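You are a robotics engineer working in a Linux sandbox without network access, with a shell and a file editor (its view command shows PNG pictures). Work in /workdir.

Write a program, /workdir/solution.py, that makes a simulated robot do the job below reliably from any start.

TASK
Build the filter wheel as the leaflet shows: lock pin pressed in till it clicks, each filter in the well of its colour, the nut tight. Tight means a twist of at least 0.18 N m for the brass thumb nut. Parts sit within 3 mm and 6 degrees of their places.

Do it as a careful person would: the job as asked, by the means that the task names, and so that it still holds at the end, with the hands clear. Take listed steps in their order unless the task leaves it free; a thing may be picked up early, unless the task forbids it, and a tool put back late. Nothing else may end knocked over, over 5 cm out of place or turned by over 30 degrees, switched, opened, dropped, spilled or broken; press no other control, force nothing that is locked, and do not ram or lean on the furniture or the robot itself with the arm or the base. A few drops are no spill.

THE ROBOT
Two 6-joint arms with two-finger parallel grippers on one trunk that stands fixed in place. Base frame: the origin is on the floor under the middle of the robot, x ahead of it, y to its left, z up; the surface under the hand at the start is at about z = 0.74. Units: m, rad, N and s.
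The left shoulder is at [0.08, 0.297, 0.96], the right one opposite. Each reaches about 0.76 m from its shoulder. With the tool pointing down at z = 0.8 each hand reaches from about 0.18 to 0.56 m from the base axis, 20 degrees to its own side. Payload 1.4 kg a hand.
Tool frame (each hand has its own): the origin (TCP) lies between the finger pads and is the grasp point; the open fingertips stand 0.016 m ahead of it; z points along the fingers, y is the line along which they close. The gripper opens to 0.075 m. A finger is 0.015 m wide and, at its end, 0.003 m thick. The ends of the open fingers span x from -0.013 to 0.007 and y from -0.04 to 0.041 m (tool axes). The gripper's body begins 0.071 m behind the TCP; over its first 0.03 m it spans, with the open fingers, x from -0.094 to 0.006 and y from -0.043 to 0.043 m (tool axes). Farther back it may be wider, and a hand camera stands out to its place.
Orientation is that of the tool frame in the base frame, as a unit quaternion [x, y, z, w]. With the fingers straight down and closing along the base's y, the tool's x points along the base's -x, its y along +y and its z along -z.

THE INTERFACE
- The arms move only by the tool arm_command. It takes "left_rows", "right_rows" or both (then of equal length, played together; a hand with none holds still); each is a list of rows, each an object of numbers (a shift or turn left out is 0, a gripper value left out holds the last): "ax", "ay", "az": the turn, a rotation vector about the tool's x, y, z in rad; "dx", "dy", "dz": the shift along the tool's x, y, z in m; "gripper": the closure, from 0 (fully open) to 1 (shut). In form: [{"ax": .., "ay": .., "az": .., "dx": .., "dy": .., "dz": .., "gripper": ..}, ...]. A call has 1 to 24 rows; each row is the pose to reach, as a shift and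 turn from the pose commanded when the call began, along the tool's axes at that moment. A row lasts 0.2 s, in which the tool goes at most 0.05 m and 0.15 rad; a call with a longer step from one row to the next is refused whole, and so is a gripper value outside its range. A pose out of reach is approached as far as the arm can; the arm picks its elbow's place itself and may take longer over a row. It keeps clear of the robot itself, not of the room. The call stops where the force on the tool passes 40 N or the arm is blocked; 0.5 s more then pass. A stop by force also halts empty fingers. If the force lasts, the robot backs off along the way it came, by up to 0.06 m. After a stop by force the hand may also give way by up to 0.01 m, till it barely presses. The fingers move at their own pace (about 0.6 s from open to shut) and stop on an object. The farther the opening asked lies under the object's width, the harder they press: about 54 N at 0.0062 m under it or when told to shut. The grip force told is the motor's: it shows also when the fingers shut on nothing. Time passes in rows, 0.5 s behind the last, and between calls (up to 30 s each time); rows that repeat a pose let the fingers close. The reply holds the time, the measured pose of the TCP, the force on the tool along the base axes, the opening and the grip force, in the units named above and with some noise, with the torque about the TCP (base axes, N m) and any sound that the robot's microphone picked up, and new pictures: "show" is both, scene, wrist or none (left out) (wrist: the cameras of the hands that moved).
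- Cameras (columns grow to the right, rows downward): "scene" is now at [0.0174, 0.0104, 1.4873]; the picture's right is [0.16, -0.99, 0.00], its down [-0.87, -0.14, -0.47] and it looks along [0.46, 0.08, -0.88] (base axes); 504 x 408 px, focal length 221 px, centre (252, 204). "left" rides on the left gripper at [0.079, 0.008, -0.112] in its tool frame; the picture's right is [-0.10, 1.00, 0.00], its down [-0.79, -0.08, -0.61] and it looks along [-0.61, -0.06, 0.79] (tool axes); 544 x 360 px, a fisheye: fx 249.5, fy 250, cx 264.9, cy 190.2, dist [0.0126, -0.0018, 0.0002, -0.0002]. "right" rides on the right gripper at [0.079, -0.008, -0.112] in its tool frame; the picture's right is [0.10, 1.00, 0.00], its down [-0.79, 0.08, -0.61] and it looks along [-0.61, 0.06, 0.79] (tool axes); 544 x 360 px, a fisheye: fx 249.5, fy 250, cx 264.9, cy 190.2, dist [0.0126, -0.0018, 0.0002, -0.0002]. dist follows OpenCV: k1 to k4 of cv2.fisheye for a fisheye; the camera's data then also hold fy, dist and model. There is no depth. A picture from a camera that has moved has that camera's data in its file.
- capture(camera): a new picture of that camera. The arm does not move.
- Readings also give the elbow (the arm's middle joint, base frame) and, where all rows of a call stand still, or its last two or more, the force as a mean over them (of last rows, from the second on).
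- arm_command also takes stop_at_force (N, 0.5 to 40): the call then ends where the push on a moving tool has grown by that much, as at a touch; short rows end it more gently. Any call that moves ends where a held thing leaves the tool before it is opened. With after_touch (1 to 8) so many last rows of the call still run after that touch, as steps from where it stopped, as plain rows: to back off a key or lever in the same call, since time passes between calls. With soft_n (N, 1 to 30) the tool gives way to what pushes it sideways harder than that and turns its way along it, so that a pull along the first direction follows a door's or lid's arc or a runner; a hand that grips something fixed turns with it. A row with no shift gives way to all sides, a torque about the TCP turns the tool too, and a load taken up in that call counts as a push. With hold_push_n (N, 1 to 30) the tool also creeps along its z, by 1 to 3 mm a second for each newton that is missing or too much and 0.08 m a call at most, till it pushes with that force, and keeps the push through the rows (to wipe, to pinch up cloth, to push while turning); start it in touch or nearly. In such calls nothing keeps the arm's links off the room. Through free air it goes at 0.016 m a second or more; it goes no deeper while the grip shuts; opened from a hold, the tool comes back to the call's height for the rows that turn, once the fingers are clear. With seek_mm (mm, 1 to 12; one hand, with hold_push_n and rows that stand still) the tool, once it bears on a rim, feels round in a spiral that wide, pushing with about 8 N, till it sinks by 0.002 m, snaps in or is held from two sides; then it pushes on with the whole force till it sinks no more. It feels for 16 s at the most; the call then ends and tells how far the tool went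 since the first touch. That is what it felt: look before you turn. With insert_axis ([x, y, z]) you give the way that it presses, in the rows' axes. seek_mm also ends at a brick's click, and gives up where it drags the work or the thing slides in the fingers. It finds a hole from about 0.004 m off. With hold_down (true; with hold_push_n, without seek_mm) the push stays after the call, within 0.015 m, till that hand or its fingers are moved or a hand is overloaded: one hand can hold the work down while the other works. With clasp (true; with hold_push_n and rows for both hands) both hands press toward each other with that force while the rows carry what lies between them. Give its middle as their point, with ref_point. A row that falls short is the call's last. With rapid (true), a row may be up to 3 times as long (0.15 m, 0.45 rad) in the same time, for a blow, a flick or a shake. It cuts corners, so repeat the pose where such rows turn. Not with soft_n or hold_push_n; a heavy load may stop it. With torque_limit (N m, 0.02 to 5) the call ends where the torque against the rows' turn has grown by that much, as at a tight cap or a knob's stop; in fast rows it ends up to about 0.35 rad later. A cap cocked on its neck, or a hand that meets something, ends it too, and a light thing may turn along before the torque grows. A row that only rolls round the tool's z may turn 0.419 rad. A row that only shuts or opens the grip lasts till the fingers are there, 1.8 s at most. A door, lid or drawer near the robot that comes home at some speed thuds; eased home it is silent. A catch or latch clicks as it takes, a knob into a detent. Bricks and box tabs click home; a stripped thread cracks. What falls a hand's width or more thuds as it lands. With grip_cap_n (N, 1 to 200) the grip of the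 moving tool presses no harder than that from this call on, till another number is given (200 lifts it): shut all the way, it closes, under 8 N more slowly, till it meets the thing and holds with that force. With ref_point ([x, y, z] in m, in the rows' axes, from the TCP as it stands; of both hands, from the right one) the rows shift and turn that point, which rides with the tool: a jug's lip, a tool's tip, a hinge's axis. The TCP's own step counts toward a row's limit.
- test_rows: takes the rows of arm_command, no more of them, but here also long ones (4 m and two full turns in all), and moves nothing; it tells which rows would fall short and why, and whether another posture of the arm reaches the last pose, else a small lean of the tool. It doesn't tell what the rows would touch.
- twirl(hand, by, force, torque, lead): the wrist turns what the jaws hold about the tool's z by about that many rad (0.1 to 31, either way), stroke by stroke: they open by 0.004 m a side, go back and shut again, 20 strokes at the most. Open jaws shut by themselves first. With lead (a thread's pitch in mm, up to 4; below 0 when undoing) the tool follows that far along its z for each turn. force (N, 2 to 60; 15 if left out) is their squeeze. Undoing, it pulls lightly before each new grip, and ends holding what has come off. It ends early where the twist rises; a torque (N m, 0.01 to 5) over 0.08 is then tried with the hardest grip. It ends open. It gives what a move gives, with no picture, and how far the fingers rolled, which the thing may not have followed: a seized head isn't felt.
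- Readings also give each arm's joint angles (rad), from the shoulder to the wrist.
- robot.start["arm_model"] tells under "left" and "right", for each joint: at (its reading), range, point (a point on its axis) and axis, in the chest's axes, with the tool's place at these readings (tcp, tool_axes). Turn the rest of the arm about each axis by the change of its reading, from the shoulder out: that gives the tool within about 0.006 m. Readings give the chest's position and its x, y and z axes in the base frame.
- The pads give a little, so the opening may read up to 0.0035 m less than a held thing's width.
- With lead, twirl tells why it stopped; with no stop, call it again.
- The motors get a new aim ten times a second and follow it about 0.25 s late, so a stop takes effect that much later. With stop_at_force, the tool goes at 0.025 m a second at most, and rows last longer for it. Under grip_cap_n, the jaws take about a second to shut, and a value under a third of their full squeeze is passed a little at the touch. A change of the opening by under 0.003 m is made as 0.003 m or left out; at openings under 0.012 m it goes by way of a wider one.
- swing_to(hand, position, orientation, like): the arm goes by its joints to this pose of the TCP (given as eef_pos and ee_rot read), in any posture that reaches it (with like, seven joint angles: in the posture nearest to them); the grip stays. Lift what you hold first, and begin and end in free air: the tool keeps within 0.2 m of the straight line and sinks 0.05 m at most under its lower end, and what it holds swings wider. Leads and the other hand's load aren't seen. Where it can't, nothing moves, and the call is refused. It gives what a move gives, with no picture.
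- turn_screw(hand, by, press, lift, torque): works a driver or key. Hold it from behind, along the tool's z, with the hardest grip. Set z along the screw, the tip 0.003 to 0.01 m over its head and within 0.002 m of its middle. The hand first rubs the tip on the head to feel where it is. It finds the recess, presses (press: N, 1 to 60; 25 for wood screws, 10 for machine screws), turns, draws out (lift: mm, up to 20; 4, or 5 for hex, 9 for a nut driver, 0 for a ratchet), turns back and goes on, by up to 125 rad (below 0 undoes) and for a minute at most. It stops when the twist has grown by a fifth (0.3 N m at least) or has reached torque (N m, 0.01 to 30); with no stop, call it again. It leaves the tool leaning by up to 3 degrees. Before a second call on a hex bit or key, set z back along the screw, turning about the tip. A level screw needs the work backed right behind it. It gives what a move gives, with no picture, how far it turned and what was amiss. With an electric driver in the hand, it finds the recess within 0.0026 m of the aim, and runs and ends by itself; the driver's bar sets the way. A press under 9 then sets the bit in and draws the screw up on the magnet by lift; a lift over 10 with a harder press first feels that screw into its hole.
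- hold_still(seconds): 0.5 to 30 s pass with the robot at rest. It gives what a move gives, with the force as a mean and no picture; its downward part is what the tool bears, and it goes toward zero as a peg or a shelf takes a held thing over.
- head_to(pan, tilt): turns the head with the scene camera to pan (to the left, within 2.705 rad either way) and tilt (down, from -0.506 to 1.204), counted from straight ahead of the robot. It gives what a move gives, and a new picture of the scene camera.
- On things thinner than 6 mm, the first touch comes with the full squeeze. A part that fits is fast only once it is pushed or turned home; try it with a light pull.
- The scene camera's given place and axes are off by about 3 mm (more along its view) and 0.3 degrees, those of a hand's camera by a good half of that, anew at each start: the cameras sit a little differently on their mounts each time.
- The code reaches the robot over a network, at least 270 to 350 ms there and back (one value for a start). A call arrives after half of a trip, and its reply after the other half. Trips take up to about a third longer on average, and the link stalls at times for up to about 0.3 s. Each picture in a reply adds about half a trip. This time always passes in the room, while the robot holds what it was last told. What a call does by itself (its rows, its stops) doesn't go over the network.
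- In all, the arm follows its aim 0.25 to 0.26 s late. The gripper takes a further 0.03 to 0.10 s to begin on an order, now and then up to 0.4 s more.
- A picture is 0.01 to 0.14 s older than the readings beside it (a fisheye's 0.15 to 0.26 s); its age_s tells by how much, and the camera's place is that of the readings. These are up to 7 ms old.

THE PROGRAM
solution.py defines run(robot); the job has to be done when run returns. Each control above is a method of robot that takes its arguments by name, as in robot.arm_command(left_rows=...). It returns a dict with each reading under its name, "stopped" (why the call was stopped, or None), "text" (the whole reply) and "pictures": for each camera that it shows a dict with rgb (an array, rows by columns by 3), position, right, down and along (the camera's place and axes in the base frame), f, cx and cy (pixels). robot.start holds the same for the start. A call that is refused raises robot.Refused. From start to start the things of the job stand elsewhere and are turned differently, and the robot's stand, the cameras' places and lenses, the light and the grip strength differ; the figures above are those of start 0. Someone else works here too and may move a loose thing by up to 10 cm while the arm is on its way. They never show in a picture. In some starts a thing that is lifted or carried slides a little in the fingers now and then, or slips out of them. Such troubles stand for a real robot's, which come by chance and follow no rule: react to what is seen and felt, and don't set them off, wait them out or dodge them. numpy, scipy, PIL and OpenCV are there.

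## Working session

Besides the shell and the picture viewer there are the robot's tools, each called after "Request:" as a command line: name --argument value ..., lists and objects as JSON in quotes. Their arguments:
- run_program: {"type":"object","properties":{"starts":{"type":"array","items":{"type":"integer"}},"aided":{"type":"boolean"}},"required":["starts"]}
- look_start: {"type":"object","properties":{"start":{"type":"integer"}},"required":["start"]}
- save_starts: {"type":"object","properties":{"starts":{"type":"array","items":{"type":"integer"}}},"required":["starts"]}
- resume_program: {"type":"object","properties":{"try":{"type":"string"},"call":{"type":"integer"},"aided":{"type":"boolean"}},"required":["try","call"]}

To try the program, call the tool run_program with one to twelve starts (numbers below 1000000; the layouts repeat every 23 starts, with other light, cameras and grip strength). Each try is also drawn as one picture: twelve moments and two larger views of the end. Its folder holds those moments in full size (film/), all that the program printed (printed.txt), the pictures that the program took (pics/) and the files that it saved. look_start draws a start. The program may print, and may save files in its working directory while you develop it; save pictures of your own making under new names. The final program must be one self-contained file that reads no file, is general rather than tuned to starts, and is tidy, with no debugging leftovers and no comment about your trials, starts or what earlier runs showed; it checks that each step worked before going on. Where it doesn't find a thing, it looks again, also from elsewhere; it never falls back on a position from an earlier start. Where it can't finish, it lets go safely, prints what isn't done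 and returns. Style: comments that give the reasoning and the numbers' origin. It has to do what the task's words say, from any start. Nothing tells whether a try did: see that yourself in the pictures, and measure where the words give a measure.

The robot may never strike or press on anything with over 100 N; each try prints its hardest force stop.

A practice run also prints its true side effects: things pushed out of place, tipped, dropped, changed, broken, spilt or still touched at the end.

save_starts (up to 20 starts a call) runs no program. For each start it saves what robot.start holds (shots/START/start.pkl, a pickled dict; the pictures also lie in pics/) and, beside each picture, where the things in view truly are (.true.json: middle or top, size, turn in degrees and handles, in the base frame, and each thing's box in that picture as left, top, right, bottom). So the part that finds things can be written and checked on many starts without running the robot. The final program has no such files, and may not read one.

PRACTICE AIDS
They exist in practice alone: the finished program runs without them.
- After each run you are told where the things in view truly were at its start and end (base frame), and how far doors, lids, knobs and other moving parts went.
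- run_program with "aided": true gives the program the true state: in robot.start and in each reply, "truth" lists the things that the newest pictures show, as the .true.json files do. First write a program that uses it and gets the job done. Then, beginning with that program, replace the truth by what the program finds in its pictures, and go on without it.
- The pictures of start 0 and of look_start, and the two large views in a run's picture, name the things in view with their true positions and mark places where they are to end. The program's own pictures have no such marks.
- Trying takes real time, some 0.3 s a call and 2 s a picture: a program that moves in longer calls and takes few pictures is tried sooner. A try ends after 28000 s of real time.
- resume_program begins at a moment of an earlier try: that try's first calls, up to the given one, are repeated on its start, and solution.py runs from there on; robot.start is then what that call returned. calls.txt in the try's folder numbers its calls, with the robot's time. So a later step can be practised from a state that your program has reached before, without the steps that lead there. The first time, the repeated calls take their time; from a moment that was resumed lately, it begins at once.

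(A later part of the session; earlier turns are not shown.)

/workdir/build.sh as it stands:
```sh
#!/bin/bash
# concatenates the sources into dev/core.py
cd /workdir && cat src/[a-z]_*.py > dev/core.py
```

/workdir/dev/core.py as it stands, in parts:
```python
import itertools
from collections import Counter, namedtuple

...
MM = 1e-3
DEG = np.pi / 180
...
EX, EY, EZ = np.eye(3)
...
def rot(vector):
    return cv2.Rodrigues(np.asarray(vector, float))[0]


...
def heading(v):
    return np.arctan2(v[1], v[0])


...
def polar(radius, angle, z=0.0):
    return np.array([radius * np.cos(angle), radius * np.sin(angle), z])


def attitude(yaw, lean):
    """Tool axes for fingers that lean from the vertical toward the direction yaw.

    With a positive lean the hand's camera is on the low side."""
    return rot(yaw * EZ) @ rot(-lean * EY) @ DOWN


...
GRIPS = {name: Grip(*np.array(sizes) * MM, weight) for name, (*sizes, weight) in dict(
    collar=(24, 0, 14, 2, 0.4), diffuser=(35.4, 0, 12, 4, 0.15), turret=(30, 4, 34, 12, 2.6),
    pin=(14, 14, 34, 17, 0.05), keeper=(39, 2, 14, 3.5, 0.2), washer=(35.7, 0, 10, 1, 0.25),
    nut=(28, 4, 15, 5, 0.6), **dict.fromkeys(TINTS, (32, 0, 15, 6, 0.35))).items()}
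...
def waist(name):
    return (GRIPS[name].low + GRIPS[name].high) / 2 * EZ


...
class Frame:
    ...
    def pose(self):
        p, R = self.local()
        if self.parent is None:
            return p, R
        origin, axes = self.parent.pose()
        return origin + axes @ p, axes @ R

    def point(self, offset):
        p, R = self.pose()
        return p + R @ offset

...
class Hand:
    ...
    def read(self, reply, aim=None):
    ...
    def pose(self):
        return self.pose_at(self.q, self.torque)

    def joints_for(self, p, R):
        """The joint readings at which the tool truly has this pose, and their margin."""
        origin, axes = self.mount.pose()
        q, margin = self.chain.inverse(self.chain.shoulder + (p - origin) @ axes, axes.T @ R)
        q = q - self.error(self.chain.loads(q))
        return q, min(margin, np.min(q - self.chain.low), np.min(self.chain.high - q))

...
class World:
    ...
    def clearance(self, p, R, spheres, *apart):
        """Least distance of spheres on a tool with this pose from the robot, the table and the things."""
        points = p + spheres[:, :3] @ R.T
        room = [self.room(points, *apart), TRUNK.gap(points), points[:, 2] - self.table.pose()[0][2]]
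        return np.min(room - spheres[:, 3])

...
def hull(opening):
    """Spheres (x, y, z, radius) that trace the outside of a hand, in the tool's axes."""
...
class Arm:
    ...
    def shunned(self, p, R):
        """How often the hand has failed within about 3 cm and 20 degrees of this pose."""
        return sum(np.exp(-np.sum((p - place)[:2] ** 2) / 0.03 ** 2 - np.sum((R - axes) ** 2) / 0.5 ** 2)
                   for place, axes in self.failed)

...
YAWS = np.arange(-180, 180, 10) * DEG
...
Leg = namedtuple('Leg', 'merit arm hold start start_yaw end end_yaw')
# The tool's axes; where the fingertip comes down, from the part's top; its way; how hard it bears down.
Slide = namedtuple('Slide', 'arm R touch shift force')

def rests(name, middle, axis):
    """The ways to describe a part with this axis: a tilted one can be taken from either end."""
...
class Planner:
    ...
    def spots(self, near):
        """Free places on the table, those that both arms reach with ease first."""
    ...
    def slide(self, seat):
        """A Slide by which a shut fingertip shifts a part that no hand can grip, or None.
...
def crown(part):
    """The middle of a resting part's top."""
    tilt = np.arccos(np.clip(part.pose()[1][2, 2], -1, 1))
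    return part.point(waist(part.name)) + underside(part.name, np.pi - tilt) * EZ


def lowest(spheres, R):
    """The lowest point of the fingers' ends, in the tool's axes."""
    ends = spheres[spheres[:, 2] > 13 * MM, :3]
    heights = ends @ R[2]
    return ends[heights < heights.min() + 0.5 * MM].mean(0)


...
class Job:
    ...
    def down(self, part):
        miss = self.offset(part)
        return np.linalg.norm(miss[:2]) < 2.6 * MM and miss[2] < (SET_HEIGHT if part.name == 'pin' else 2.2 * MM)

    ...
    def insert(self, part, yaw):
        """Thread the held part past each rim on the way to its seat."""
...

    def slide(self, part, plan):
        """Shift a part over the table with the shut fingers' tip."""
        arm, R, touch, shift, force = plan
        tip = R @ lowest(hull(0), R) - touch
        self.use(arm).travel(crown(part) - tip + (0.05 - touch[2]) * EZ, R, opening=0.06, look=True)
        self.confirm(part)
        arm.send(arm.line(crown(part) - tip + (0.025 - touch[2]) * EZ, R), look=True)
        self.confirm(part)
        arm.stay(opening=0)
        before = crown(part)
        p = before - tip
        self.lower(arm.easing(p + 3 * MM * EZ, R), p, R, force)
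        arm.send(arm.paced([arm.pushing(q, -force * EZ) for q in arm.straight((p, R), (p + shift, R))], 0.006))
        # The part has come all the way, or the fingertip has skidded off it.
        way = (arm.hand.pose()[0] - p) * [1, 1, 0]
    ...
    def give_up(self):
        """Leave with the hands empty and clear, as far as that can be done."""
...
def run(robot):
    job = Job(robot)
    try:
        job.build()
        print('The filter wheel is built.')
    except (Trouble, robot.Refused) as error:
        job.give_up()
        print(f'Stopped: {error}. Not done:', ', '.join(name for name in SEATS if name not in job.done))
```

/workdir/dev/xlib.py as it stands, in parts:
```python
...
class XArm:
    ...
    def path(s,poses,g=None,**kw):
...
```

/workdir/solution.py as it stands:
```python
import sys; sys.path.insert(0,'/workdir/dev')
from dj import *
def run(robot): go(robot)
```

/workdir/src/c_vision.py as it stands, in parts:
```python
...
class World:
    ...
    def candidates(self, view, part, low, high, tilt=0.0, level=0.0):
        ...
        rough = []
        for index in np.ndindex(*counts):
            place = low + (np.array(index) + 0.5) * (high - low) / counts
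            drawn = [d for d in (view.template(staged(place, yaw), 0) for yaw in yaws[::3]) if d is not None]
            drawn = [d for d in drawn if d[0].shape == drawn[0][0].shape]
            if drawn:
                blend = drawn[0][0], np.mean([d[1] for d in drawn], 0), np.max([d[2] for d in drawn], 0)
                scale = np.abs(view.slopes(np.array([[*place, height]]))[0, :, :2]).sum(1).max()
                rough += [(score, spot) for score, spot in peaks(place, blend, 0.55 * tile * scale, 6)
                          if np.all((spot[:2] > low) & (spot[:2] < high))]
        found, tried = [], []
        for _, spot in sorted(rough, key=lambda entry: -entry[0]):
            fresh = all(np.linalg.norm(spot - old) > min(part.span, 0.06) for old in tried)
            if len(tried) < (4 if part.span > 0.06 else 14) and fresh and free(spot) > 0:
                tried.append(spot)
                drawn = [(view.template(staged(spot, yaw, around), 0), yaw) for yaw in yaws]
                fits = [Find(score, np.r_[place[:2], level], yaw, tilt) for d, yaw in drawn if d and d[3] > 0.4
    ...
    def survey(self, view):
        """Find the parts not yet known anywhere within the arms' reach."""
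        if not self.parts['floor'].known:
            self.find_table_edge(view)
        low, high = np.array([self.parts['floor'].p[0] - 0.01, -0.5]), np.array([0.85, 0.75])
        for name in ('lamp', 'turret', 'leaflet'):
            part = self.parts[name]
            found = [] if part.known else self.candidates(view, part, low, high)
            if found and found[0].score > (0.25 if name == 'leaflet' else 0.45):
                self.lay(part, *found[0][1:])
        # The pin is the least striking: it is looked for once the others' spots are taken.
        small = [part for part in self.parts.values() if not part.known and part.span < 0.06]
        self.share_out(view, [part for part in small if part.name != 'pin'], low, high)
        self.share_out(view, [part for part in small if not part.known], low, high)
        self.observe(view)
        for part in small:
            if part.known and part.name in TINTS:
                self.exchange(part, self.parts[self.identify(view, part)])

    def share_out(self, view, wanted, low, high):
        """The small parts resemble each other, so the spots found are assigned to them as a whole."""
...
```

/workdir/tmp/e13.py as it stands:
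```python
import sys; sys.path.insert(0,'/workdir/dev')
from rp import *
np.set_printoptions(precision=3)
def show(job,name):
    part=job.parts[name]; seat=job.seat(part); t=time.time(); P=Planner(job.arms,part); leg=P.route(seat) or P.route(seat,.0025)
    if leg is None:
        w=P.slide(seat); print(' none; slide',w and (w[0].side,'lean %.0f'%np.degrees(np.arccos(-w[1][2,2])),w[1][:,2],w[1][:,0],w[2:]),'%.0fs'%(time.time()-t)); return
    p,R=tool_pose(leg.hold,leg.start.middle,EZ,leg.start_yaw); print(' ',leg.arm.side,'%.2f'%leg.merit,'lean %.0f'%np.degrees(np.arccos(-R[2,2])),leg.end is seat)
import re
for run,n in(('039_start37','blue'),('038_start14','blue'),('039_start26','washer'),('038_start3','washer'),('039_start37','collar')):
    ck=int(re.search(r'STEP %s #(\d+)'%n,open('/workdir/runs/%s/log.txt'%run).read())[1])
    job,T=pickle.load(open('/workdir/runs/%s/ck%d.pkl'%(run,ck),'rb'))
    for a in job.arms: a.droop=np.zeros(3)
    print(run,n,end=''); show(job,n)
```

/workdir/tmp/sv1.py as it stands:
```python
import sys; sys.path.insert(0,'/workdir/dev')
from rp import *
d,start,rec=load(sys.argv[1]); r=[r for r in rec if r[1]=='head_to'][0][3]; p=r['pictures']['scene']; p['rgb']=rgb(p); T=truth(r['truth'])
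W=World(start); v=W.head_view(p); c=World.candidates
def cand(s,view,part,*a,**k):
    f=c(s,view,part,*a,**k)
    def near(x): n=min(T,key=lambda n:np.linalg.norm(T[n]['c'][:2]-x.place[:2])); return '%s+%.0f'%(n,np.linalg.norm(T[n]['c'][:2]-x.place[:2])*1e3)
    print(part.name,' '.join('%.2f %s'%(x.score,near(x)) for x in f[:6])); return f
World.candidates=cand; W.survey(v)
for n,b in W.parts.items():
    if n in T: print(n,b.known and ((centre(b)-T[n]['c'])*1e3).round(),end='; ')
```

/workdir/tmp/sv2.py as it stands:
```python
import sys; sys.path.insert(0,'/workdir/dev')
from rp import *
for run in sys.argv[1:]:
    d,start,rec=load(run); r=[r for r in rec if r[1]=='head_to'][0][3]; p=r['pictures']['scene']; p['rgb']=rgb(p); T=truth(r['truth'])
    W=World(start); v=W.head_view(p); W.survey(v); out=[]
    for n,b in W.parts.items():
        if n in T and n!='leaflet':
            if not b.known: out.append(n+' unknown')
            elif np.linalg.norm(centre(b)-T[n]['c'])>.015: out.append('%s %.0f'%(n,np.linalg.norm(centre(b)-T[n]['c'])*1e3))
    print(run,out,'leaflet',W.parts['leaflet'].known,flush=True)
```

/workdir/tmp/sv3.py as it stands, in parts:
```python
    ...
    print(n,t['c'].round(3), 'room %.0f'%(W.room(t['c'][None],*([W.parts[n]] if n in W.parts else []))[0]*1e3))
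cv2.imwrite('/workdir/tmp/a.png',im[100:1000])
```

```bash
cd /workdir && export OMP_NUM_THREADS=1; python - <<'E'
import sys; sys.path.insert(0,'/workdir/tmp'); from ed import *
sub('c_vision',"""        # The pin is the least striking: it is looked for once the others' spots are taken.
        small = [part for part in self.parts.values() if not part.known and part.span < 0.06]
        self.share_out(view, [part for part in small if part.name != 'pin'], low, high)
        self.share_out(view, [part for part in small if not part.known], low, high)
""","""        small = [part for part in self.parts.values() if not part.known and part.span < 0.06]
        for _ in range(2):      # a faint part stands out once the spots of the others are taken
            self.share_out(view, [part for part in small if not part.known], low, high)
""")
sub('c_vision',"0.55 * tile * scale, 6)","0.55 * tile * scale, 4)")
E
./build.sh; time (ls runs | grep -E '^(035|038|039)_' | xargs -n 16 -P 2 python tmp/sv2.py 2>&1 | sort | grep -v '\[\]'); python tmp/sv1.py 039_start23 | grep -E '^(pin|lamp)'
```

```text
035_start0 ['washer unknown'] leaflet True
035_start7 ['pin unknown'] leaflet True
035_start8 ['diffuser 398', 'pin unknown', 'washer 409'] leaflet True
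038_start19 ['diffuser 507', 'washer 500'] leaflet True
038_start22 ['diffuser 100', 'washer 108'] leaflet True
039_start23 ['diffuser 683', 'washer 684'] leaflet True
039_start29 ['diffuser 342', 'washer 348'] leaflet True
039_start31 ['pin unknown'] leaflet True
lamp 0.89 lamp+5 0.37 turret+9 0.34 turret+227
pin 0.74 pin+8 0.71 nut+10 0.58 red+12 0.57 collar+3 0.57 orange+12 0.52 yellow+10
lamp [ 5. -1.  0.]; turret [6. 0. 0.]; collar [ 5. -0.  0.]; diffuser [ -81. -678.    0.]; pin [ 5. -0.  0.]; holder [ 5. -1.  0.]; purple [ 6. -0.  0.]; blue [ 6. -1.  0.]; green [ 8. -0.  0.]; yellow [7. 1. 0.]; orange [ 6. -1.  0.]; red [ 7. -1.  0.]; keeper [ 6. -0.  0.]; washer [ 91. 678.   0.]; nut [ 4. -0.  1.]; 
real	2m27.380s
user	4m45.890s
sys	0m0.352s
```

```bash
cd /workdir && grep -n -A48 'def slide(self, seat' tmp/old/core.py | head -70; grep -n -A36 'def slide(self, part' tmp/old/core.py
```

```text
1438:    def slide(self, seat):
1439-        """For a part that no hand can grip where it lies: an arm, its tool's axes, where from the
1440-        middle of the part's top a shut fingertip is to press, and how far to draw it; or None.
1441-
1442-        Rolled so that the camera is at its side, a hand reaches 3 cm farther and clears more."""
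1443-        name, world, spheres = self.part.name, self.world, hull(0)
1444-        middle, axis = self.part.point(waist(name)), self.part.pose()[1][:, 2]
1445-        top, span = crown(self.part), max(solid.radius for solid in self.part.solids)
1446-        # The drag would tip a part that is as tall as its radius, unless the finger is behind its middle.
1447-        behind = np.clip(GRIPS[name].high - GRIPS[name].width / 2 + 7 * MM, 0, 7 * MM) * abs(axis[2])
1448-
1449-        def room(arm, R, shift):
1450-            p = top + shift - R @ lowest(spheres, R)
1451-            if min(arm.hand.joints_for(p + up * EZ, R)[1] for up in (0, 0.04)) < 0.02:
1452-                return -1
1453-            return world.clearance(p, R, spheres, self.part)
1454-
1455-        # Beyond about 45 degrees of lean the pad no longer touches, and the finger skids on glass.
1456-        ways = []
1457-        for arm, yaw, lean, roll in itertools.product(self.arms, (-20, 0, 20), range(15, 55, 5), range(-120, 121, 30)):
1458-            R = attitude(heading(top - arm.chain.shoulder) + yaw * DEG, lean * DEG) @ rot(roll * DEG * EZ)
1459-            gap = room(arm, R, 0)
1460-            if gap > -3 * MM:
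1461-                ways.append((min(gap / MM, 5) - 0.3 * lean - 4 * arm.shunned(top, R), arm, R))
1462-        ways = sorted(ways, key=lambda way: -way[0])[:25]
1463-        for length, yaw in itertools.product((0.04, 0.07, 0.1, 0.14) if ways else (), YAWS[::2]):
1464-            line = np.outer(np.linspace(0.2, 1, 5), polar(length, yaw))
1465-            if line[-1, 0] < 0.5 * length and world.room(middle + line, self.part).min() > span + 4 * MM:
1466-                stops = rests(name, middle + line[-1], axis)
1467-                nearest = [next(self.spots(middle), middle)[:2], middle[2]]
1468-                leg = self.leg(stops, [seat]) or self.leg(stops, rests(name, np.hstack(nearest), axis))
1469-                touch = -polar(behind, yaw)
1470-                for _, arm, R in ways if leg and leg.merit > self.GOOD else ():
1471-                    if room(arm, R, touch) > -3 * MM and min(room(arm, R, at) for at in touch + line) > 2 * MM:
1472-                        return arm, R, touch, line[-1]
1473-        return None
1474-
1475-
1476-def crown(part):
1477-    """The middle of a resting part's top."""
1478-    tilt = np.arccos(np.clip(part.pose()[1][2, 2], -1, 1))
1479-    return part.point(waist(part.name)) + underside(part.name, np.pi - tilt) * EZ
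1480-
1481-
1482-def lowest(spheres, R):
1483-    """The lowest point of the fingers' ends, in the tool's axes."""
1484-    ends = spheres[spheres[:, 2] > 13 * MM, :3]
1485-    heights = ends @ R[2]
1486-    return ends[heights < heights.min() + 0.5 * MM].mean(0)
1823:    def slide(self, part, way, force=6):
1824-        """Draw a part over the table with a fingertip on its top."""
1825-        arm, R, touch, shift = way
1826-        tip = R @ lowest(hull(0), R) - touch
1827-        self.use(arm).travel(crown(part) - tip + 0.05 * EZ, R, opening=0.06, look=True)
1828-        self.confirm(part)
1829-        arm.send(arm.line(crown(part) - tip + 0.025 * EZ, R), look=True)
1830-        self.confirm(part)
1831-        arm.stay(opening=0)
1832-        before = crown(part)
1833-        p = before - tip
1834-        self.lower(arm.easing(p + 3 * MM * EZ, R), p, R, force)
1835-        arm.send(arm.paced([arm.pushing(q, -force * EZ) for q in arm.straight((p, R), (p + shift, R))], 0.006))
1836-        # The part has come all the way, or the fingertip has skidded off it.
1837-        way = (arm.hand.pose()[0] - p) * [1, 1, 0]
1838-        arm.rise(0.04)
1839-        part.known = False
1840-        arm.stay(opening=0.06, look=True)
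1841-        part.known, origin = True, part.p
1842-
1843-        def shown(share):
1844-            part.p = origin + share * way
1845-            return self.world.shows(arm.view, part)
1846-
1847-        shown(max(np.linspace(0, 1.1, 23), key=shown))
1848-        self.world.belief.loosen(part.slot, part.loose)
1849-        arm.seen = self.world.observe(arm.view)
1850-        if np.linalg.norm(crown(part) - before) < np.linalg.norm(shift) / 3:
1851-            arm.failed.append((before, R))
1852-        self.confirm(part)
1853-
1854-    def bring(self, part):
1855-        """Take a part one leg of its way to its seat."""
1856-        is_pin = part.name == 'pin'
1857-        if is_pin and part.pose()[1][2, 2] < 0.5 and self.peer(part.point(part.middle), 0.2):
1858-            self.confirm(part)
1859-            self.world.face_pin(self.arm.view)
```

```bash
cd /workdir && export OMP_NUM_THREADS=1; python - <<'E'
import sys,re; sys.path.insert(0,'/workdir/tmp'); from ed import *
s=open('/workdir/src/e_plan.py').read()
a=s.index("    def slide(self, seat):"); b=s.index("def crown(part):")
new='''    def slide(self, seat):
        """A Slide by which a shut fingertip draws a part that no hand can grip, or None.

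        Rolled so that the camera is at its side, a hand reaches 3 cm farther and clears more."""
        name, world, spheres = self.part.name, self.world, hull(0)
        middle, axis = self.part.point(waist(name)), self.part.pose()[1][:, 2]
        top, span = crown(self.part), max(solid.radius for solid in self.part.solids)
        spot = np.r_[next(self.spots(middle), middle)[:2], middle[2]]
        # The drag would tip a part that is as tall as its radius, unless the finger is behind its middle.
        behind = np.clip(GRIPS[name].high - GRIPS[name].width / 2 + 7 * MM, 0, 7 * MM) * abs(axis[2])

        def room(arm, R, at):
            p = top + at - R @ lowest(spheres, R)
            if min(arm.hand.joints_for(p + up * EZ, R)[1] for up in (0, 0.04)) < 0.02:
                return -1
            return world.clearance(p, R, spheres, self.part)

        def helps(line):
            if world.room(middle + line, self.part).min() < span + 4 * MM:
                return False
            stops = rests(name, middle + line[-1], axis)
            leg = self.leg(stops, [seat]) or self.leg(stops, rests(name, spot, axis))
            return leg and leg.merit > self.GOOD

        # The more upright the finger, the better: beyond about 45 degrees its pad no longer touches.
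        ways = []
        for arm, yaw, lean, roll in itertools.product(self.arms, (-20, 0, 20), range(15, 55, 5), range(-120, 121, 30)):
            R = attitude(heading(top - arm.chain.shoulder) + yaw * DEG, lean * DEG) @ rot(roll * DEG * EZ)
            gap = room(arm, R, 0)
            if gap > -3 * MM:
                ways.append((min(gap / MM, 5) - 0.3 * lean - 4 * arm.shunned(top, R), arm, R))
        ways = sorted(ways, key=lambda way: -way[0])[:25]
        for length, yaw in itertools.product((0.04, 0.07, 0.1, 0.14) if ways else (), YAWS[::2]):
            touch, line = -polar(behind, yaw), np.outer(np.linspace(0.2, 1, 5), polar(length, yaw))
            for _, arm, R in ways if np.cos(yaw) < 0.5 and helps(line) else ():
                if room(arm, R, touch) > -3 * MM and min(room(arm, R, at) for at in touch + line) > 2 * MM:
                    return Slide(arm, R, touch, line[-1])
        return None


'''
s=s[:a]+new+s[b:]
s=s.replace("""# The tool's axes; where the fingertip comes down, from the part's top; its way; how hard it bears down.
Slide = namedtuple('Slide', 'arm R touch shift force')""","""# The tool's axes, where from the middle of a part's top the fingertip presses, and its way from there.
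Slide = namedtuple('Slide', 'arm R touch shift')""")
open('/workdir/src/e_plan.py','w').write(s)
sub('f_job','''    def slide(self, part, plan):
        """Shift a part over the table with the shut fingers' tip."""
        arm, R, touch, shift, force = plan''','''    def slide(self, part, plan, force=6):
        """Draw a part over the table with the shut fingers' tip on its top."""
        arm, R, touch, shift = plan''')
sub('f_job',"(0.05 - touch[2]) * EZ","0.05 * EZ")
sub('f_job',"(0.025 - touch[2]) * EZ","0.025 * EZ")
E
./build.sh; python tmp/e13.py; awk 'length>120' dev/core.py; python -m pyflakes dev/core.py 2>&1 | head
```

```text
039_start37 blue none; slide ('left', 'lean 45', array([ 0.489, -0.511, -0.707]), array([ 0.381,  0.854, -0.354]), (array([-0.001, -0.006, -0.   ]), array([0.007, 0.039, 0.   ]))) 7s
038_start14 blue none; slide ('left', 'lean 45', array([ 0.493, -0.507, -0.707]), array([ 0.374,  0.857, -0.354]), (array([-0.001, -0.006, -0.   ]), array([0.007, 0.039, 0.   ]))) 7s
039_start26 washer none; slide ('right', 'lean 50', array([ 0.757, -0.115, -0.643]), array([ 0.15 ,  0.989, -0.   ]), (array([ 0.,  0., -0.]), array([-0.04, -0.  ,  0.  ]))) 3s
038_start3 washer none; slide ('right', 'lean 50', array([ 0.758, -0.112, -0.643]), array([ 0.147,  0.989, -0.   ]), (array([ 0.,  0., -0.]), array([-0.04, -0.  ,  0.  ]))) 3s
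039_start37 collar  left 1.78 lean 30 True
python3.13: No module named pyflakes
```

```bash
cd /workdir && grep -h -E 'Setback' runs/03[589]_*/log.txt | sed -E 's/[0-9.]+//g' | sort | uniq -c | sort -rn; cat build.sh; python - <<'E'
import ast,collections
src=open('/workdir/dev/core.py').read(); t=ast.parse(src)
names=collections.Counter()
for n in ast.walk(t):
    if isinstance(n,ast.Name): names[n.id]+=1
    if isinstance(n,ast.Attribute): names[n.attr]+=1
for n in ast.walk(t):
    if isinstance(n,(ast.FunctionDef,ast.ClassDef)) and names[n.name]==0 and not n.name.startswith('__'): print('unused def',n.name)
print('used once',[k for k,v in names.items() if v==1 and k.isupper()])
for f in ast.walk(t):
    if isinstance(f,ast.FunctionDef):
        st={n.id for n in ast.walk(f) if isinstance(n,ast.Name) and isinstance(n.ctx,ast.Store)}|{a.arg for a in f.args.args}
        ld={n.id for n in ast.walk(f) if isinstance(n,ast.Name) and isinstance(n.ctx,ast.Load)}
        u=st-ld-{'_','self'}
        if u: print(f.name,u)
E
```

```text
      8 >> Setback: the washer is nowhere to be seen
      5 >> Setback: the collar is not where it was
      5 >> Setback: the blue is not where it was
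      5 >> Setback: that is the washer, not the diffuser
      4 >> Setback: the pin is not where it was
      4 >> Setback: the nut is not where it was
      2 >> Setback: the washer is not where it was
      2 >> Setback: the orange is not where it was
      2 >> Setback: stopped in row  (right hand): the force on the tool passed its limit at  N (the readings are from after the stop); the commanded pose is now the measured one
      1 >> Setback: the yellow stays on a rim
      1 >> Setback: the purple stays on a rim
      1 >> Setback: the keeper stays on a rim
      1 >> Setback: the keeper is not where it was
      1 >> Setback: the hand falls short of its goal
      1 >> Setback: the diffuser stays on a rim
      1 >> Setback: the diffuser is not where it was
      1 >> Setback: the collar stays on a rim
      1 >> Setback: the blue stays on a rim
      1 >> Setback: stopped in row  (left hand): the force on the tool passed its limit at  N (the readings are from after the stop); the commanded pose is now the measured one
      1 >> Setback: stopped in row  (left hand): the arm was blocked (hand on something outside); the commanded pose is now the measured one
#!/bin/bash
# concatenates the sources into dev/core.py
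cd /workdir && cat src/[a-z]_*.py > dev/core.py
used once ['INTER_LINEAR', 'BORDER_REPLICATE', 'CV_32F', 'TM_CCORR', 'INTER_CUBIC', 'MORPH_BLACKHAT']
```

```bash
cd /workdir && grep -c 'washer is nowhere' runs/03[589]_*/log.txt | grep -v ':0'; grep -H -E 'stopped in row|stays on a rim|falls short' runs/03[589]_*/log.txt | grep Setback | cut -c1-120; grep -H -E '^ LOCATE' runs/03[589]_*/log.txt | cut -c1-130 | awk '{print $1,$3}' | sort | uniq -c
```

```text
runs/035_start7/log.txt:16
runs/035_start11/log.txt:>> Setback: the diffuser stays on a rim
runs/035_start12/log.txt:>> Setback: stopped in row 12 (left hand): the arm was blocked (hand on something outside); the
runs/035_start13/log.txt:>> Setback: stopped in row 11 (left hand): the force on the tool passed its limit at 40 N (the 
runs/035_start15/log.txt:>> Setback: stopped in row 12 (right hand): the force on the tool passed its limit at 40 N (the
runs/035_start4/log.txt:>> Setback: stopped in row 10 (right hand): the force on the tool passed its limit at 40 N (the 
runs/035_start7/log.txt:>> Setback: the hand falls short of its goal
runs/038_start2/log.txt:>> Setback: the purple stays on a rim
runs/038_start2/log.txt:>> Setback: the yellow stays on a rim
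runs/038_start2/log.txt:>> Setback: the keeper stays on a rim
runs/038_start3/log.txt:>> Setback: the blue stays on a rim
runs/039_start37/log.txt:>> Setback: the collar stays on a rim
      1 runs/035_start0/log.txt: washer
      1 runs/035_start12/log.txt: collar
      1 runs/035_start12/log.txt: nut
      1 runs/035_start13/log.txt: washer
      1 runs/035_start15/log.txt: collar
      2 runs/035_start4/log.txt: pin
      2 runs/035_start6/log.txt: collar
      2 runs/035_start7/log.txt: pin
      8 runs/035_start7/log.txt: washer
      1 runs/035_start8/log.txt: blue
      1 runs/035_start8/log.txt: pin
      2 runs/038_start14/log.txt: blue
      1 runs/038_start14/log.txt: collar
      1 runs/038_start18/log.txt: keeper
      1 runs/038_start19/log.txt: orange
      2 runs/038_start2/log.txt: nut
      1 runs/038_start3/log.txt: diffuser
      1 runs/038_start3/log.txt: orange
      1 runs/038_start9/log.txt: nut
      1 runs/039_start23/log.txt: pin
      1 runs/039_start26/log.txt: blue
      1 runs/039_start30/log.txt: pin
      1 runs/039_start31/log.txt: pin
      1 runs/039_start37/log.txt: blue
```

```bash
cd /workdir && python - <<'E'
import sys; sys.path.insert(0,'/workdir/tmp'); from ed import *
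sub('a_geom','import itertools\n','''"""Build the filter wheel: collar, diffuser, turret, lock pin, six filter cells, keeper, washer, nut.

The motors place the fingers to some millimetres only, and the parts fit to about one. So each
picture is fitted with models of the parts and of the fingers, and every move is aimed by that fit.
Each step is checked by sight or by feel; after a setback the part is looked for and tried again.
"""
import itertools
''')
sub('f_job','''    except (Trouble, robot.Refused) as error:
        job.give_up()''','''    except Exception as error:      # whatever has gone wrong, the hands must end empty and clear
        job.give_up()''')
E
./build.sh && cp dev/core.py solution.py && python -c "import solution" && tail -12 solution.py
```

```text
            except (Trouble, self.robot.Refused) as error:
                print('Setback:', error)


def run(robot):
    job = Job(robot)
    try:
        job.build()
        print('The filter wheel is built.')
    except Exception as error:      # whatever has gone wrong, the hands must end empty and clear
        job.give_up()
        print(f'Stopped: {error}. Not done:', ', '.join(name for name in SEATS if name not in job.done))
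```

Request:
run_program --starts '[46,47,48,49,50,51,52,53]'

```text
start 46: the program ran to its end; ended at 1562 s after 454 calls; force stops 1, the hardest at 40 N; side effects: none; picture: runs/040_start46/film.png
truly, at the start (base frame, m): filter viewer lamp middle [0.46, 0.138, 0.792], turned -90.0 degrees; opal diffuser middle [0.389, 0.555, 0.746], turned -51.0 degrees; brass collar middle [0.34, 0.252, 0.747], turned -180.0 degrees; filter turret middle [0.523, 0.385, 0.757], turned 8.0 degrees; red filter cell middle [0.479, -0.048, 0.748], turned 124.0 degrees; orange filter cell middle [0.39, -0.056, 0.748], turned -25.0 degrees; yellow filter cell middle [0.419, -0.004, 0.748], turned 89.0 degrees; green filter cell middle [0.626, -0.212, 0.748], turned -44.0 degrees; blue filter cell middle [0.333, -0.029, 0.748], turned 163.0 degrees; purple filter cell middle [0.326, 0.14, 0.748], turned 173.0 degrees; keeper ring middle [0.46, -0.148, 0.747], turned 44.0 degrees; thick washer middle [0.304, -0.123, 0.745], turned -109.0 degrees; brass thumb nut middle [0.703, -0.15, 0.747], turned 90.0 degrees; lock pin middle [0.332, 0.202, 0.747], turned -86.0 degrees; pin holder middle [0.375, 0.475, 0.75], turned -90.0 degrees
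truly, at the end (base frame, m): filter viewer lamp middle [0.46, 0.138, 0.792], turned -90.0 degrees; filter turret middle [0.46, 0.129, 0.809], turned -90.0 degrees; red filter cell middle [0.408, 0.139, 0.804], turned 134.0 degrees; orange filter cell middle [0.434, 0.095, 0.804], turned -4.0 degrees; yellow filter cell middle [0.487, 0.095, 0.804], turned 99.0 degrees; green filter cell middle [0.512, 0.14, 0.804], turned 87.0 degrees; blue filter cell middle [0.486, 0.185, 0.804], turned -78.0 degrees; purple filter cell middle [0.434, 0.184, 0.804], turned 173.0 degrees; keeper ring middle [0.46, 0.139, 0.819], turned 74.0 degrees; thick washer middle [0.46, 0.139, 0.832], turned -68.0 degrees; brass thumb nut middle [0.46, 0.14, 0.844], turned 90.0 degrees; pin holder middle [0.375, 0.475, 0.75], turned -90.0 degrees
Setback: that is the washer, not the diffuser
Setback: the green stays on a rim
Setback: the nut is not where it was
The filter wheel is built.

start 47: the program ran to its end; ended at 1469 s after 424 calls; force stops 0; side effects: none; picture: runs/040_start47/film.png
truly, at the start (base frame, m): filter viewer lamp middle [0.438, 0.213, 0.792], turned -95.0 degrees; opal diffuser middle [0.27, 0.183, 0.746], turned -63.0 degrees; brass collar middle [0.309, 0.366, 0.747], turned -36.0 degrees; filter turret middle [0.483, 0.491, 0.757], turned 67.0 degrees; red filter cell middle [0.595, 0.216, 0.748], turned 74.0 degrees; orange filter cell middle [0.551, -0.207, 0.748], turned -45.0 degrees; yellow filter cell middle [0.451, -0.075, 0.748], turned 27.0 degrees; green filter cell middle [0.431, -0.193, 0.748], turned -157.0 degrees; blue filter cell middle [0.285, -0.097, 0.748], turned 112.0 degrees; purple filter cell middle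 [0.558, 0.018, 0.748], turned -178.0 degrees; keeper ring middle [0.363, 0.014, 0.747], turned -66.0 degrees; thick washer middle [0.264, -0.02, 0.745], turned -53.0 degrees; brass thumb nut middle [0.352, -0.115, 0.747], turned 110.0 degrees; lock pin middle [0.287, 0.434, 0.747], turned 34.0 degrees; pin holder middle [0.325, 0.525, 0.75], turned -90.0 degrees
truly, at the end (base frame, m): filter viewer lamp middle [0.438, 0.213, 0.792], turned -95.0 degrees; filter turret middle [0.437, 0.204, 0.809], turned -95.0 degrees; red filter cell middle [0.385, 0.219, 0.804], turned 74.0 degrees; orange filter cell middle [0.408, 0.172, 0.804], turned -6.0 degrees; yellow filter cell middle [0.46, 0.168, 0.804], turned 46.0 degrees; green filter cell middle [0.49, 0.21, 0.804], turned -117.0 degrees; blue filter cell middle [0.468, 0.257, 0.804], turned 103.0 degrees; purple filter cell middle [0.415, 0.262, 0.804], turned -159.0 degrees; keeper ring middle [0.437, 0.215, 0.819], turned -36.0 degrees; thick washer middle [0.438, 0.214, 0.832], turned -2.0 degrees; brass thumb nut middle [0.438, 0.215, 0.844], turned 143.0 degrees; pin holder middle [0.325, 0.525, 0.75], turned -90.0 degrees
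Setback: the diffuser is not where it was
The filter wheel is built.

start 48: the program ran to its end; ended at 1433 s after 414 calls; force stops 0; side effects: none; picture: runs/040_start48/film.png
truly, at the start (base frame, m): filter viewer lamp middle [0.469, 0.117, 0.792], turned 169.0 degrees; opal diffuser middle [0.354, 0.337, 0.746], turned 56.0 degrees; brass collar middle [0.464, 0.552, 0.747], turned -87.0 degrees; filter turret middle [0.53, 0.427, 0.757], turned 15.0 degrees; red filter cell middle [0.415, -0.052, 0.748], turned -152.0 degrees; orange filter cell middle [0.476, -0.035, 0.748], turned -92.0 degrees; yellow filter cell middle [0.568, -0.081, 0.748], turned -156.0 degrees; green filter cell middle [0.387, -0.133, 0.748], turned 177.0 degrees; blue filter cell middle [0.461, -0.112, 0.748], turned 121.0 degrees; purple filter cell middle [0.676, -0.091, 0.748], turned -174.0 degrees; keeper ring middle [0.521, -0.343, 0.747], turned 155.0 degrees; thick washer middle [0.353, -0.21, 0.745], turned 20.0 degrees; brass thumb nut middle [0.48, -0.251, 0.747], turned 30.0 degrees; lock pin middle [0.339, 0.266, 0.747], turned -160.0 degrees; pin holder middle [0.375, 0.475, 0.75], turned -90.0 degrees
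truly, at the end (base frame, m): filter viewer lamp middle [0.469, 0.117, 0.792], turned 169.0 degrees; filter turret middle [0.46, 0.118, 0.809], turned 169.0 degrees; red filter cell middle [0.48, 0.168, 0.804], turned -122.0 degrees; orange filter cell middle [0.431, 0.15, 0.804], turned -72.0 degrees; yellow filter cell middle [0.422, 0.099, 0.804], turned -125.0 degrees; green filter cell middle [0.46, 0.065, 0.804], turned -163.0 degrees; blue filter cell middle [0.51, 0.083, 0.804], turned 141.0 degrees; purple filter cell middle [0.519, 0.134, 0.804], turned -163.0 degrees; keeper ring middle [0.471, 0.117, 0.819], turned -155.0 degrees; thick washer middle [0.47, 0.116, 0.832], turned 59.0 degrees; brass thumb nut middle [0.471, 0.116, 0.844], turned 55.0 degrees; lock pin middle [0.384, 0.133, 0.798], turned -149.0 degrees; pin holder middle [0.375, 0.475, 0.75], turned -90.0 degrees
Setback: that is the washer, not the diffuser
Setback: the diffuser is not where it was
The filter wheel is built.

start 49: the program ran to its end; ended at 1653 s after 476 calls; force stops 0; side effects: none; picture: runs/040_start49/film.png
truly, at the start (base frame, m): filter viewer lamp middle [0.529, 0.07, 0.792], turned -84.0 degrees; opal diffuser middle [0.462, 0.499, 0.746], turned -121.0 degrees; brass collar middle [0.421, 0.294, 0.747], turned 22.0 degrees; filter turret middle [0.581, 0.322, 0.757], turned 103.0 degrees; red filter cell middle [0.41, -0.203, 0.748], turned -71.0 degrees; orange filter cell middle [0.568, -0.266, 0.748], turned 70.0 degrees; yellow filter cell middle [0.396, -0.015, 0.748], turned 12.0 degrees; green filter cell middle [0.467, -0.371, 0.748], turned -11.0 degrees; blue filter cell middle [0.682, -0.007, 0.748], turned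 61.0 degrees; purple filter cell middle [0.533, -0.176, 0.748], turned 178.0 degrees; keeper ring middle [0.449, -0.104, 0.747], turned -89.0 degrees; thick washer middle [0.757, -0.158, 0.745], turned -62.0 degrees; brass thumb nut middle [0.675, -0.098, 0.747], turned -96.0 degrees; lock pin middle [0.383, 0.157, 0.747], turned -121.0 degrees; pin holder middle [0.425, 0.425, 0.75], turned -90.0 degrees
truly, at the end (base frame, m): filter viewer lamp middle [0.529, 0.069, 0.792], turned -84.0 degrees; filter turret middle [0.53, 0.061, 0.809], turned -84.0 degrees; red filter cell middle [0.478, 0.066, 0.804], turned -51.0 degrees; orange filter cell middle [0.508, 0.024, 0.804], turned 111.0 degrees; yellow filter cell middle [0.56, 0.029, 0.804], turned 22.0 degrees; green filter cell middle [0.58, 0.077, 0.804], turned 27.0 degrees; blue filter cell middle [0.55, 0.118, 0.804], turned 91.0 degrees; purple filter cell middle [0.499, 0.113, 0.804], turned -152.0 degrees; keeper ring middle [0.529, 0.071, 0.819], turned -69.0 degrees; thick washer middle [0.529, 0.071, 0.832], turned -32.0 degrees; brass thumb nut middle [0.529, 0.071, 0.844], turned -84.0 degrees; lock pin middle [0.538, -0.016, 0.798], turned 151.0 degrees; pin holder middle [0.425, 0.425, 0.75], turned -90.0 degrees
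Setback: the blue is not where it was
The filter wheel is built.

start 50: the program ran to its end; ended at 1561 s after 471 calls; force stops 0; side effects: none; picture: runs/040_start50/film.png
truly, at the start (base frame, m): filter viewer lamp middle [0.532, 0.04, 0.792], turned -91.0 degrees; opal diffuser middle [0.377, 0.229, 0.746], turned -50.0 degrees; brass collar middle [0.358, 0.317, 0.747], turned -96.0 degrees; filter turret middle [0.563, 0.279, 0.757], turned 19.0 degrees; red filter cell middle [0.506, -0.192, 0.748], turned 148.0 degrees; orange filter cell middle [0.476, -0.13, 0.748], turned -72.0 degrees; yellow filter cell middle [0.659, -0.214, 0.748], turned -167.0 degrees; green filter cell middle [0.582, -0.399, 0.748], turned 143.0 degrees; blue filter cell middle [0.394, 0.048, 0.748], turned 108.0 degrees; purple filter cell middle [0.603, -0.098, 0.748], turned 89.0 degrees; keeper ring middle [0.382, -0.146, 0.747], turned 127.0 degrees; thick washer middle [0.697, -0.315, 0.745], turned 81.0 degrees; brass thumb nut middle [0.579, -0.254, 0.747], turned -66.0 degrees; lock pin middle [0.403, 0.447, 0.747], turned 4.0 degrees; pin holder middle [0.425, 0.375, 0.75], turned -90.0 degrees
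truly, at the end (base frame, m): filter viewer lamp middle [0.532, 0.04, 0.792], turned -91.0 degrees; filter turret middle [0.532, 0.032, 0.809], turned -91.0 degrees; red filter cell middle [0.48, 0.043, 0.804], turned 178.0 degrees; orange filter cell middle [0.504, -0.003, 0.804], turned -62.0 degrees; yellow filter cell middle [0.557, -0.004, 0.804], turned -147.0 degrees; green filter cell middle [0.584, 0.041, 0.804], turned 173.0 degrees; blue filter cell middle [0.558, 0.086, 0.804], turned 128.0 degrees; purple filter cell middle [0.507, 0.088, 0.804], turned 109.0 degrees; keeper ring middle [0.532, 0.042, 0.819], turned 147.0 degrees; thick washer middle [0.532, 0.042, 0.832], turned 112.0 degrees; brass thumb nut middle [0.532, 0.042, 0.844], turned -49.0 degrees; pin holder middle [0.425, 0.375, 0.75], turned -90.0 degrees
The filter wheel is built.

start 51: the program ran to its end; ended at 1365 s after 406 calls; force stops 0; side effects: none; picture: runs/040_start51/film.png
truly, at the start (base frame, m): filter viewer lamp middle [0.443, 0.115, 0.792], turned -178.0 degrees; opal diffuser middle [0.339, 0.282, 0.746], turned -82.0 degrees; brass collar middle [0.407, 0.318, 0.747], turned -17.0 degrees; filter turret middle [0.531, 0.324, 0.757], turned -3.0 degrees; red filter cell middle [0.388, -0.031, 0.748], turned -87.0 degrees; orange filter cell middle [0.587, 0.045, 0.748], turned 63.0 degrees; yellow filter cell middle [0.4, -0.092, 0.748], turned 171.0 degrees; green filter cell middle [0.372, -0.366, 0.748], turned 54.0 degrees; blue filter cell middle [0.596, -0.108, 0.748], turned 32.0 degrees; purple filter cell middle [0.449, -0.034, 0.748], turned 108.0 degrees; keeper ring middle [0.505, -0.322, 0.747], turned -157.0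 degrees; thick washer middle [0.626, -0.237, 0.745], turned 112.0 degrees; brass thumb nut middle [0.44, -0.215, 0.747], turned -27.0 degrees; lock pin middle [0.364, 0.481, 0.747], turned 163.0 degrees; pin holder middle [0.375, 0.425, 0.75], turned -90.0 degrees
truly, at the end (base frame, m): filter viewer lamp middle [0.443, 0.115, 0.792], turned -178.0 degrees; filter turret middle [0.434, 0.115, 0.809], turned -178.0 degrees; red filter cell middle [0.442, 0.167, 0.804], turned -118.0 degrees; orange filter cell middle [0.398, 0.139, 0.804], turned 13.0 degrees; yellow filter cell middle [0.4, 0.087, 0.804], turned -168.0 degrees; green filter cell middle [0.447, 0.064, 0.804], turned 104.0 degrees; blue filter cell middle [0.49, 0.092, 0.804], turned 52.0 degrees; purple filter cell middle [0.489, 0.143, 0.804], turned 128.0 degrees; keeper ring middle [0.444, 0.115, 0.819], turned -106.0 degrees; thick washer middle [0.444, 0.115, 0.832], turned 152.0 degrees; brass thumb nut middle [0.445, 0.115, 0.844], turned 2.0 degrees; lock pin middle [0.357, 0.112, 0.798], turned -161.0 degrees; pin holder middle [0.375, 0.425, 0.75], turned -90.0 degrees
The filter wheel is built.

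start 52: the program ran to its end; ended at 1626 s after 490 calls; force stops 0; side effects: none; picture: runs/040_start52/film.png
truly, at the start (base frame, m): filter viewer lamp middle [0.522, 0.1, 0.792], turned -95.0 degrees; opal diffuser middle [0.379, -0.007, 0.746], turned -31.0 degrees; brass collar middle [0.495, 0.544, 0.747], turned -48.0 degrees; filter turret middle [0.595, 0.323, 0.757], turned -6.0 degrees; red filter cell middle [0.523, -0.219, 0.748], turned -164.0 degrees; orange filter cell middle [0.409, -0.19, 0.748], turned 179.0 degrees; yellow filter cell middle [0.54, -0.126, 0.748], turned 150.0 degrees; green filter cell middle [0.515, -0.071, 0.748], turned 175.0 degrees; blue filter cell middle [0.558, -0.303, 0.748], turned -69.0 degrees; purple filter cell middle [0.401, -0.247, 0.748], turned -41.0 degrees; keeper ring middle [0.37, -0.099, 0.747], turned 72.0 degrees; thick washer middle [0.665, -0.203, 0.745], turned -104.0 degrees; brass thumb nut middle [0.596, -0.148, 0.747], turned 160.0 degrees; lock pin middle [0.408, 0.324, 0.747], turned 136.0 degrees
truly, at the end (base frame, m): filter viewer lamp middle [0.522, 0.1, 0.792], turned -95.0 degrees; filter turret middle [0.521, 0.092, 0.809], turned -94.0 degrees; red filter cell middle [0.47, 0.106, 0.804], turned -124.0 degrees; orange filter cell middle [0.493, 0.059, 0.804], turned -160.0 degrees; yellow filter cell middle [0.544, 0.055, 0.804], turned 170.0 degrees; green filter cell middle [0.574, 0.098, 0.804], turned 175.0 degrees; blue filter cell middle [0.551, 0.145, 0.804], turned -19.0 degrees; purple filter cell middle [0.5, 0.149, 0.804], turned -2.0 degrees; keeper ring middle [0.522, 0.102, 0.819], turned 103.0 degrees; thick washer middle [0.523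, 0.102, 0.832], turned -74.0 degrees; brass thumb nut middle [0.522, 0.102, 0.844], turned 167.0 degrees; pin holder middle [0.425, 0.425, 0.75], turned -90.0 degrees
Setback: the diffuser is not where it was
The filter wheel is built.

start 53: the program ran to its end; ended at 1517 s after 444 calls; force stops 0; side effects: none; picture: runs/040_start53/film.png
truly, at the start (base frame, m): filter viewer lamp middle [0.4, 0.24, 0.792], turned 179.0 degrees; opal diffuser middle [0.487, 0.378, 0.746], turned -113.0 degrees; brass collar middle [0.352, 0.368, 0.747], turned -18.0 degrees; filter turret middle [0.544, 0.54, 0.757], turned -171.0 degrees; red filter cell middle [0.432, 0.098, 0.748], turned 48.0 degrees; orange filter cell middle [0.594, 0.138, 0.748], turned 59.0 degrees; yellow filter cell middle [0.478, -0.132, 0.748], turned -26.0 degrees; green filter cell middle [0.377, -0.109, 0.748], turned 111.0 degrees; blue filter cell middle [0.496, 0.104, 0.748], turned 180.0 degrees; purple filter cell middle [0.55, 0.226, 0.748], turned 83.0 degrees; keeper ring middle [0.385, -0.012, 0.747], turned -110.0 degrees; thick washer middle [0.48, -0.031, 0.745], turned -83.0 degrees; brass thumb nut middle [0.53, -0.186, 0.747], turned -107.0 degrees; lock pin middle [0.299, 0.403, 0.747], turned -120.0 degrees; pin holder middle [0.375, 0.525, 0.75], turned -90.0 degrees
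truly, at the end (base frame, m): filter viewer lamp middle [0.4, 0.24, 0.792], turned 179.0 degrees; filter turret middle [0.392, 0.24, 0.809], turned 179.0 degrees; red filter cell middle [0.403, 0.292, 0.804], turned 79.0 degrees; orange filter cell middle [0.357, 0.266, 0.804], turned 9.0 degrees; yellow filter cell middle [0.357, 0.215, 0.804], turned 14.0 degrees; green filter cell middle [0.401, 0.188, 0.804], turned 141.0 degrees; blue filter cell middle [0.447, 0.213, 0.804], turned -70.0 degrees; purple filter cell middle [0.447, 0.265, 0.804], turned -177.0 degrees; keeper ring middle [0.402, 0.24, 0.819], turned -130.0 degrees; thick washer middle [0.402, 0.24, 0.832], turned -54.0 degrees; brass thumb nut middle [0.402, 0.24, 0.844], turned -65.0 degrees; lock pin middle [0.314, 0.242, 0.798], turned -87.0 degrees; pin holder middle [0.375, 0.525, 0.75], turned -90.0 degrees
Setback: the collar is not where it was
Setback: that is the washer, not the diffuser
The filter wheel is built.
```

```bash
cd /workdir && diff solution.py dev/core.py && ls runs/040_start46 runs/040_start46/film && for s in 46 47 48 49 50 51 52 53; do echo $s $(grep -c -i snap runs/040_start$s/calls.txt) $(wc -l < runs/040_start$s/calls.txt); done; sed -n 1,12p runs/040_start46/calls.txt | cut -c1-220; cat runs/040_start46/printed.txt
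```

```text
runs/040_start46:
calls.txt
film
film.png
pics
printed.txt
solution.py

runs/040_start46/film:
00_0s.png
01_61s.png
02_109s.png
03_175s.png
04_254s.png
05_407s.png
06_565s.png
07_815s.png
08_956s.png
09_1125s.png
10_1314s.png
11_1562s.png
46 0 454
47 0 424
48 0 414
49 0 476
50 0 471
51 0 406
52 0 490
53 0 444
1 4.4 s arm_command
2 8.5 s arm_command
3 9.9 s head_to
4 26.1 s arm_command
5 28.2 s arm_command
6 31.3 s arm_command
7 36.0 s arm_command
8 38.3 s arm_command
9 39.8 s arm_command
10 42.7 s arm_command
11 45.8 s arm_command
12 49.5 s arm_command
Setback: that is the washer, not the diffuser
Setback: the green stays on a rim
Setback: the nut is not where it was
The filter wheel is built.
```

View /workdir/runs/040_start46/film.png

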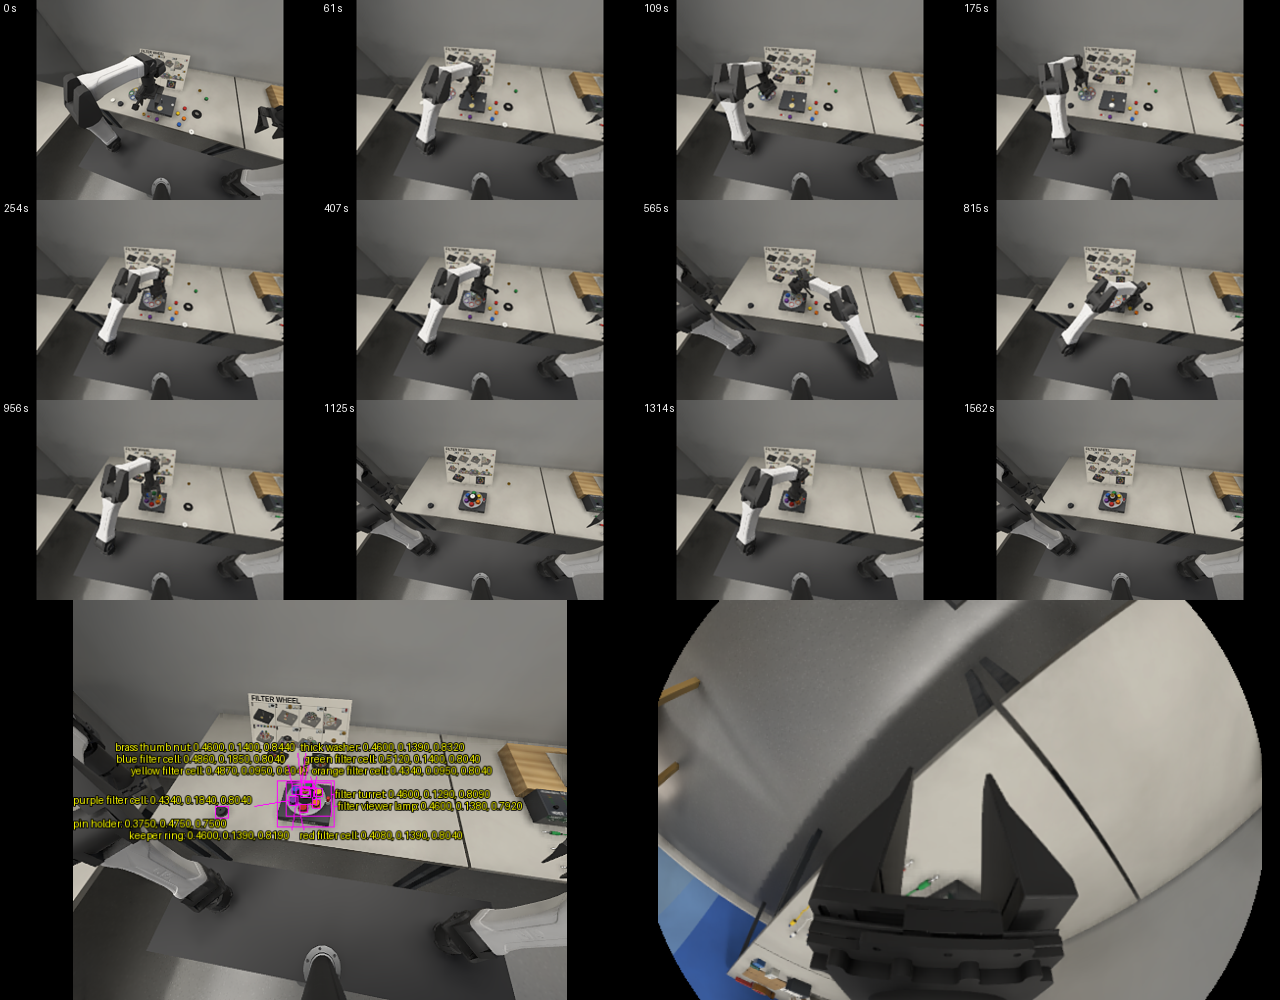

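```bash
cd /workdir && cat > tmp/last.py <<'E'
import sys,glob,cv2,numpy as np,re
ims=[]
for d in sorted(glob.glob('/workdir/runs/%s_start*'%sys.argv[1]),key=lambda d:int(d.split('start')[-1])):
    f=sorted([p for p in glob.glob(d+'/pics/*.png') if 'scene' not in p],key=lambda p:int(p.split('/')[-1].split('_')[0]))[-1]
    im=cv2.imread(f)[75:285,150:390]; im=cv2.resize(im,None,fx=1.6,fy=1.6,interpolation=cv2.INTER_CUBIC)
    cv2.putText(im,d.split('_')[-1]+' '+f.split('/')[-1],(4,14),0,.5,(0,255,255),1); ims.append(im)
while len(ims)%4: ims.append(0*ims[0])
cv2.imwrite('/workdir/tmp/a.png',np.vstack([np.hstack(ims[i:i+4]) for i in range(0,len(ims),4)]))
E
python tmp/last.py 040; ls runs/040_start46/pics | tail -4; ls runs/040_start46/pics | wc -l
```

```text
506_left.json
506_left.png
511_left.json
511_left.png
442
```

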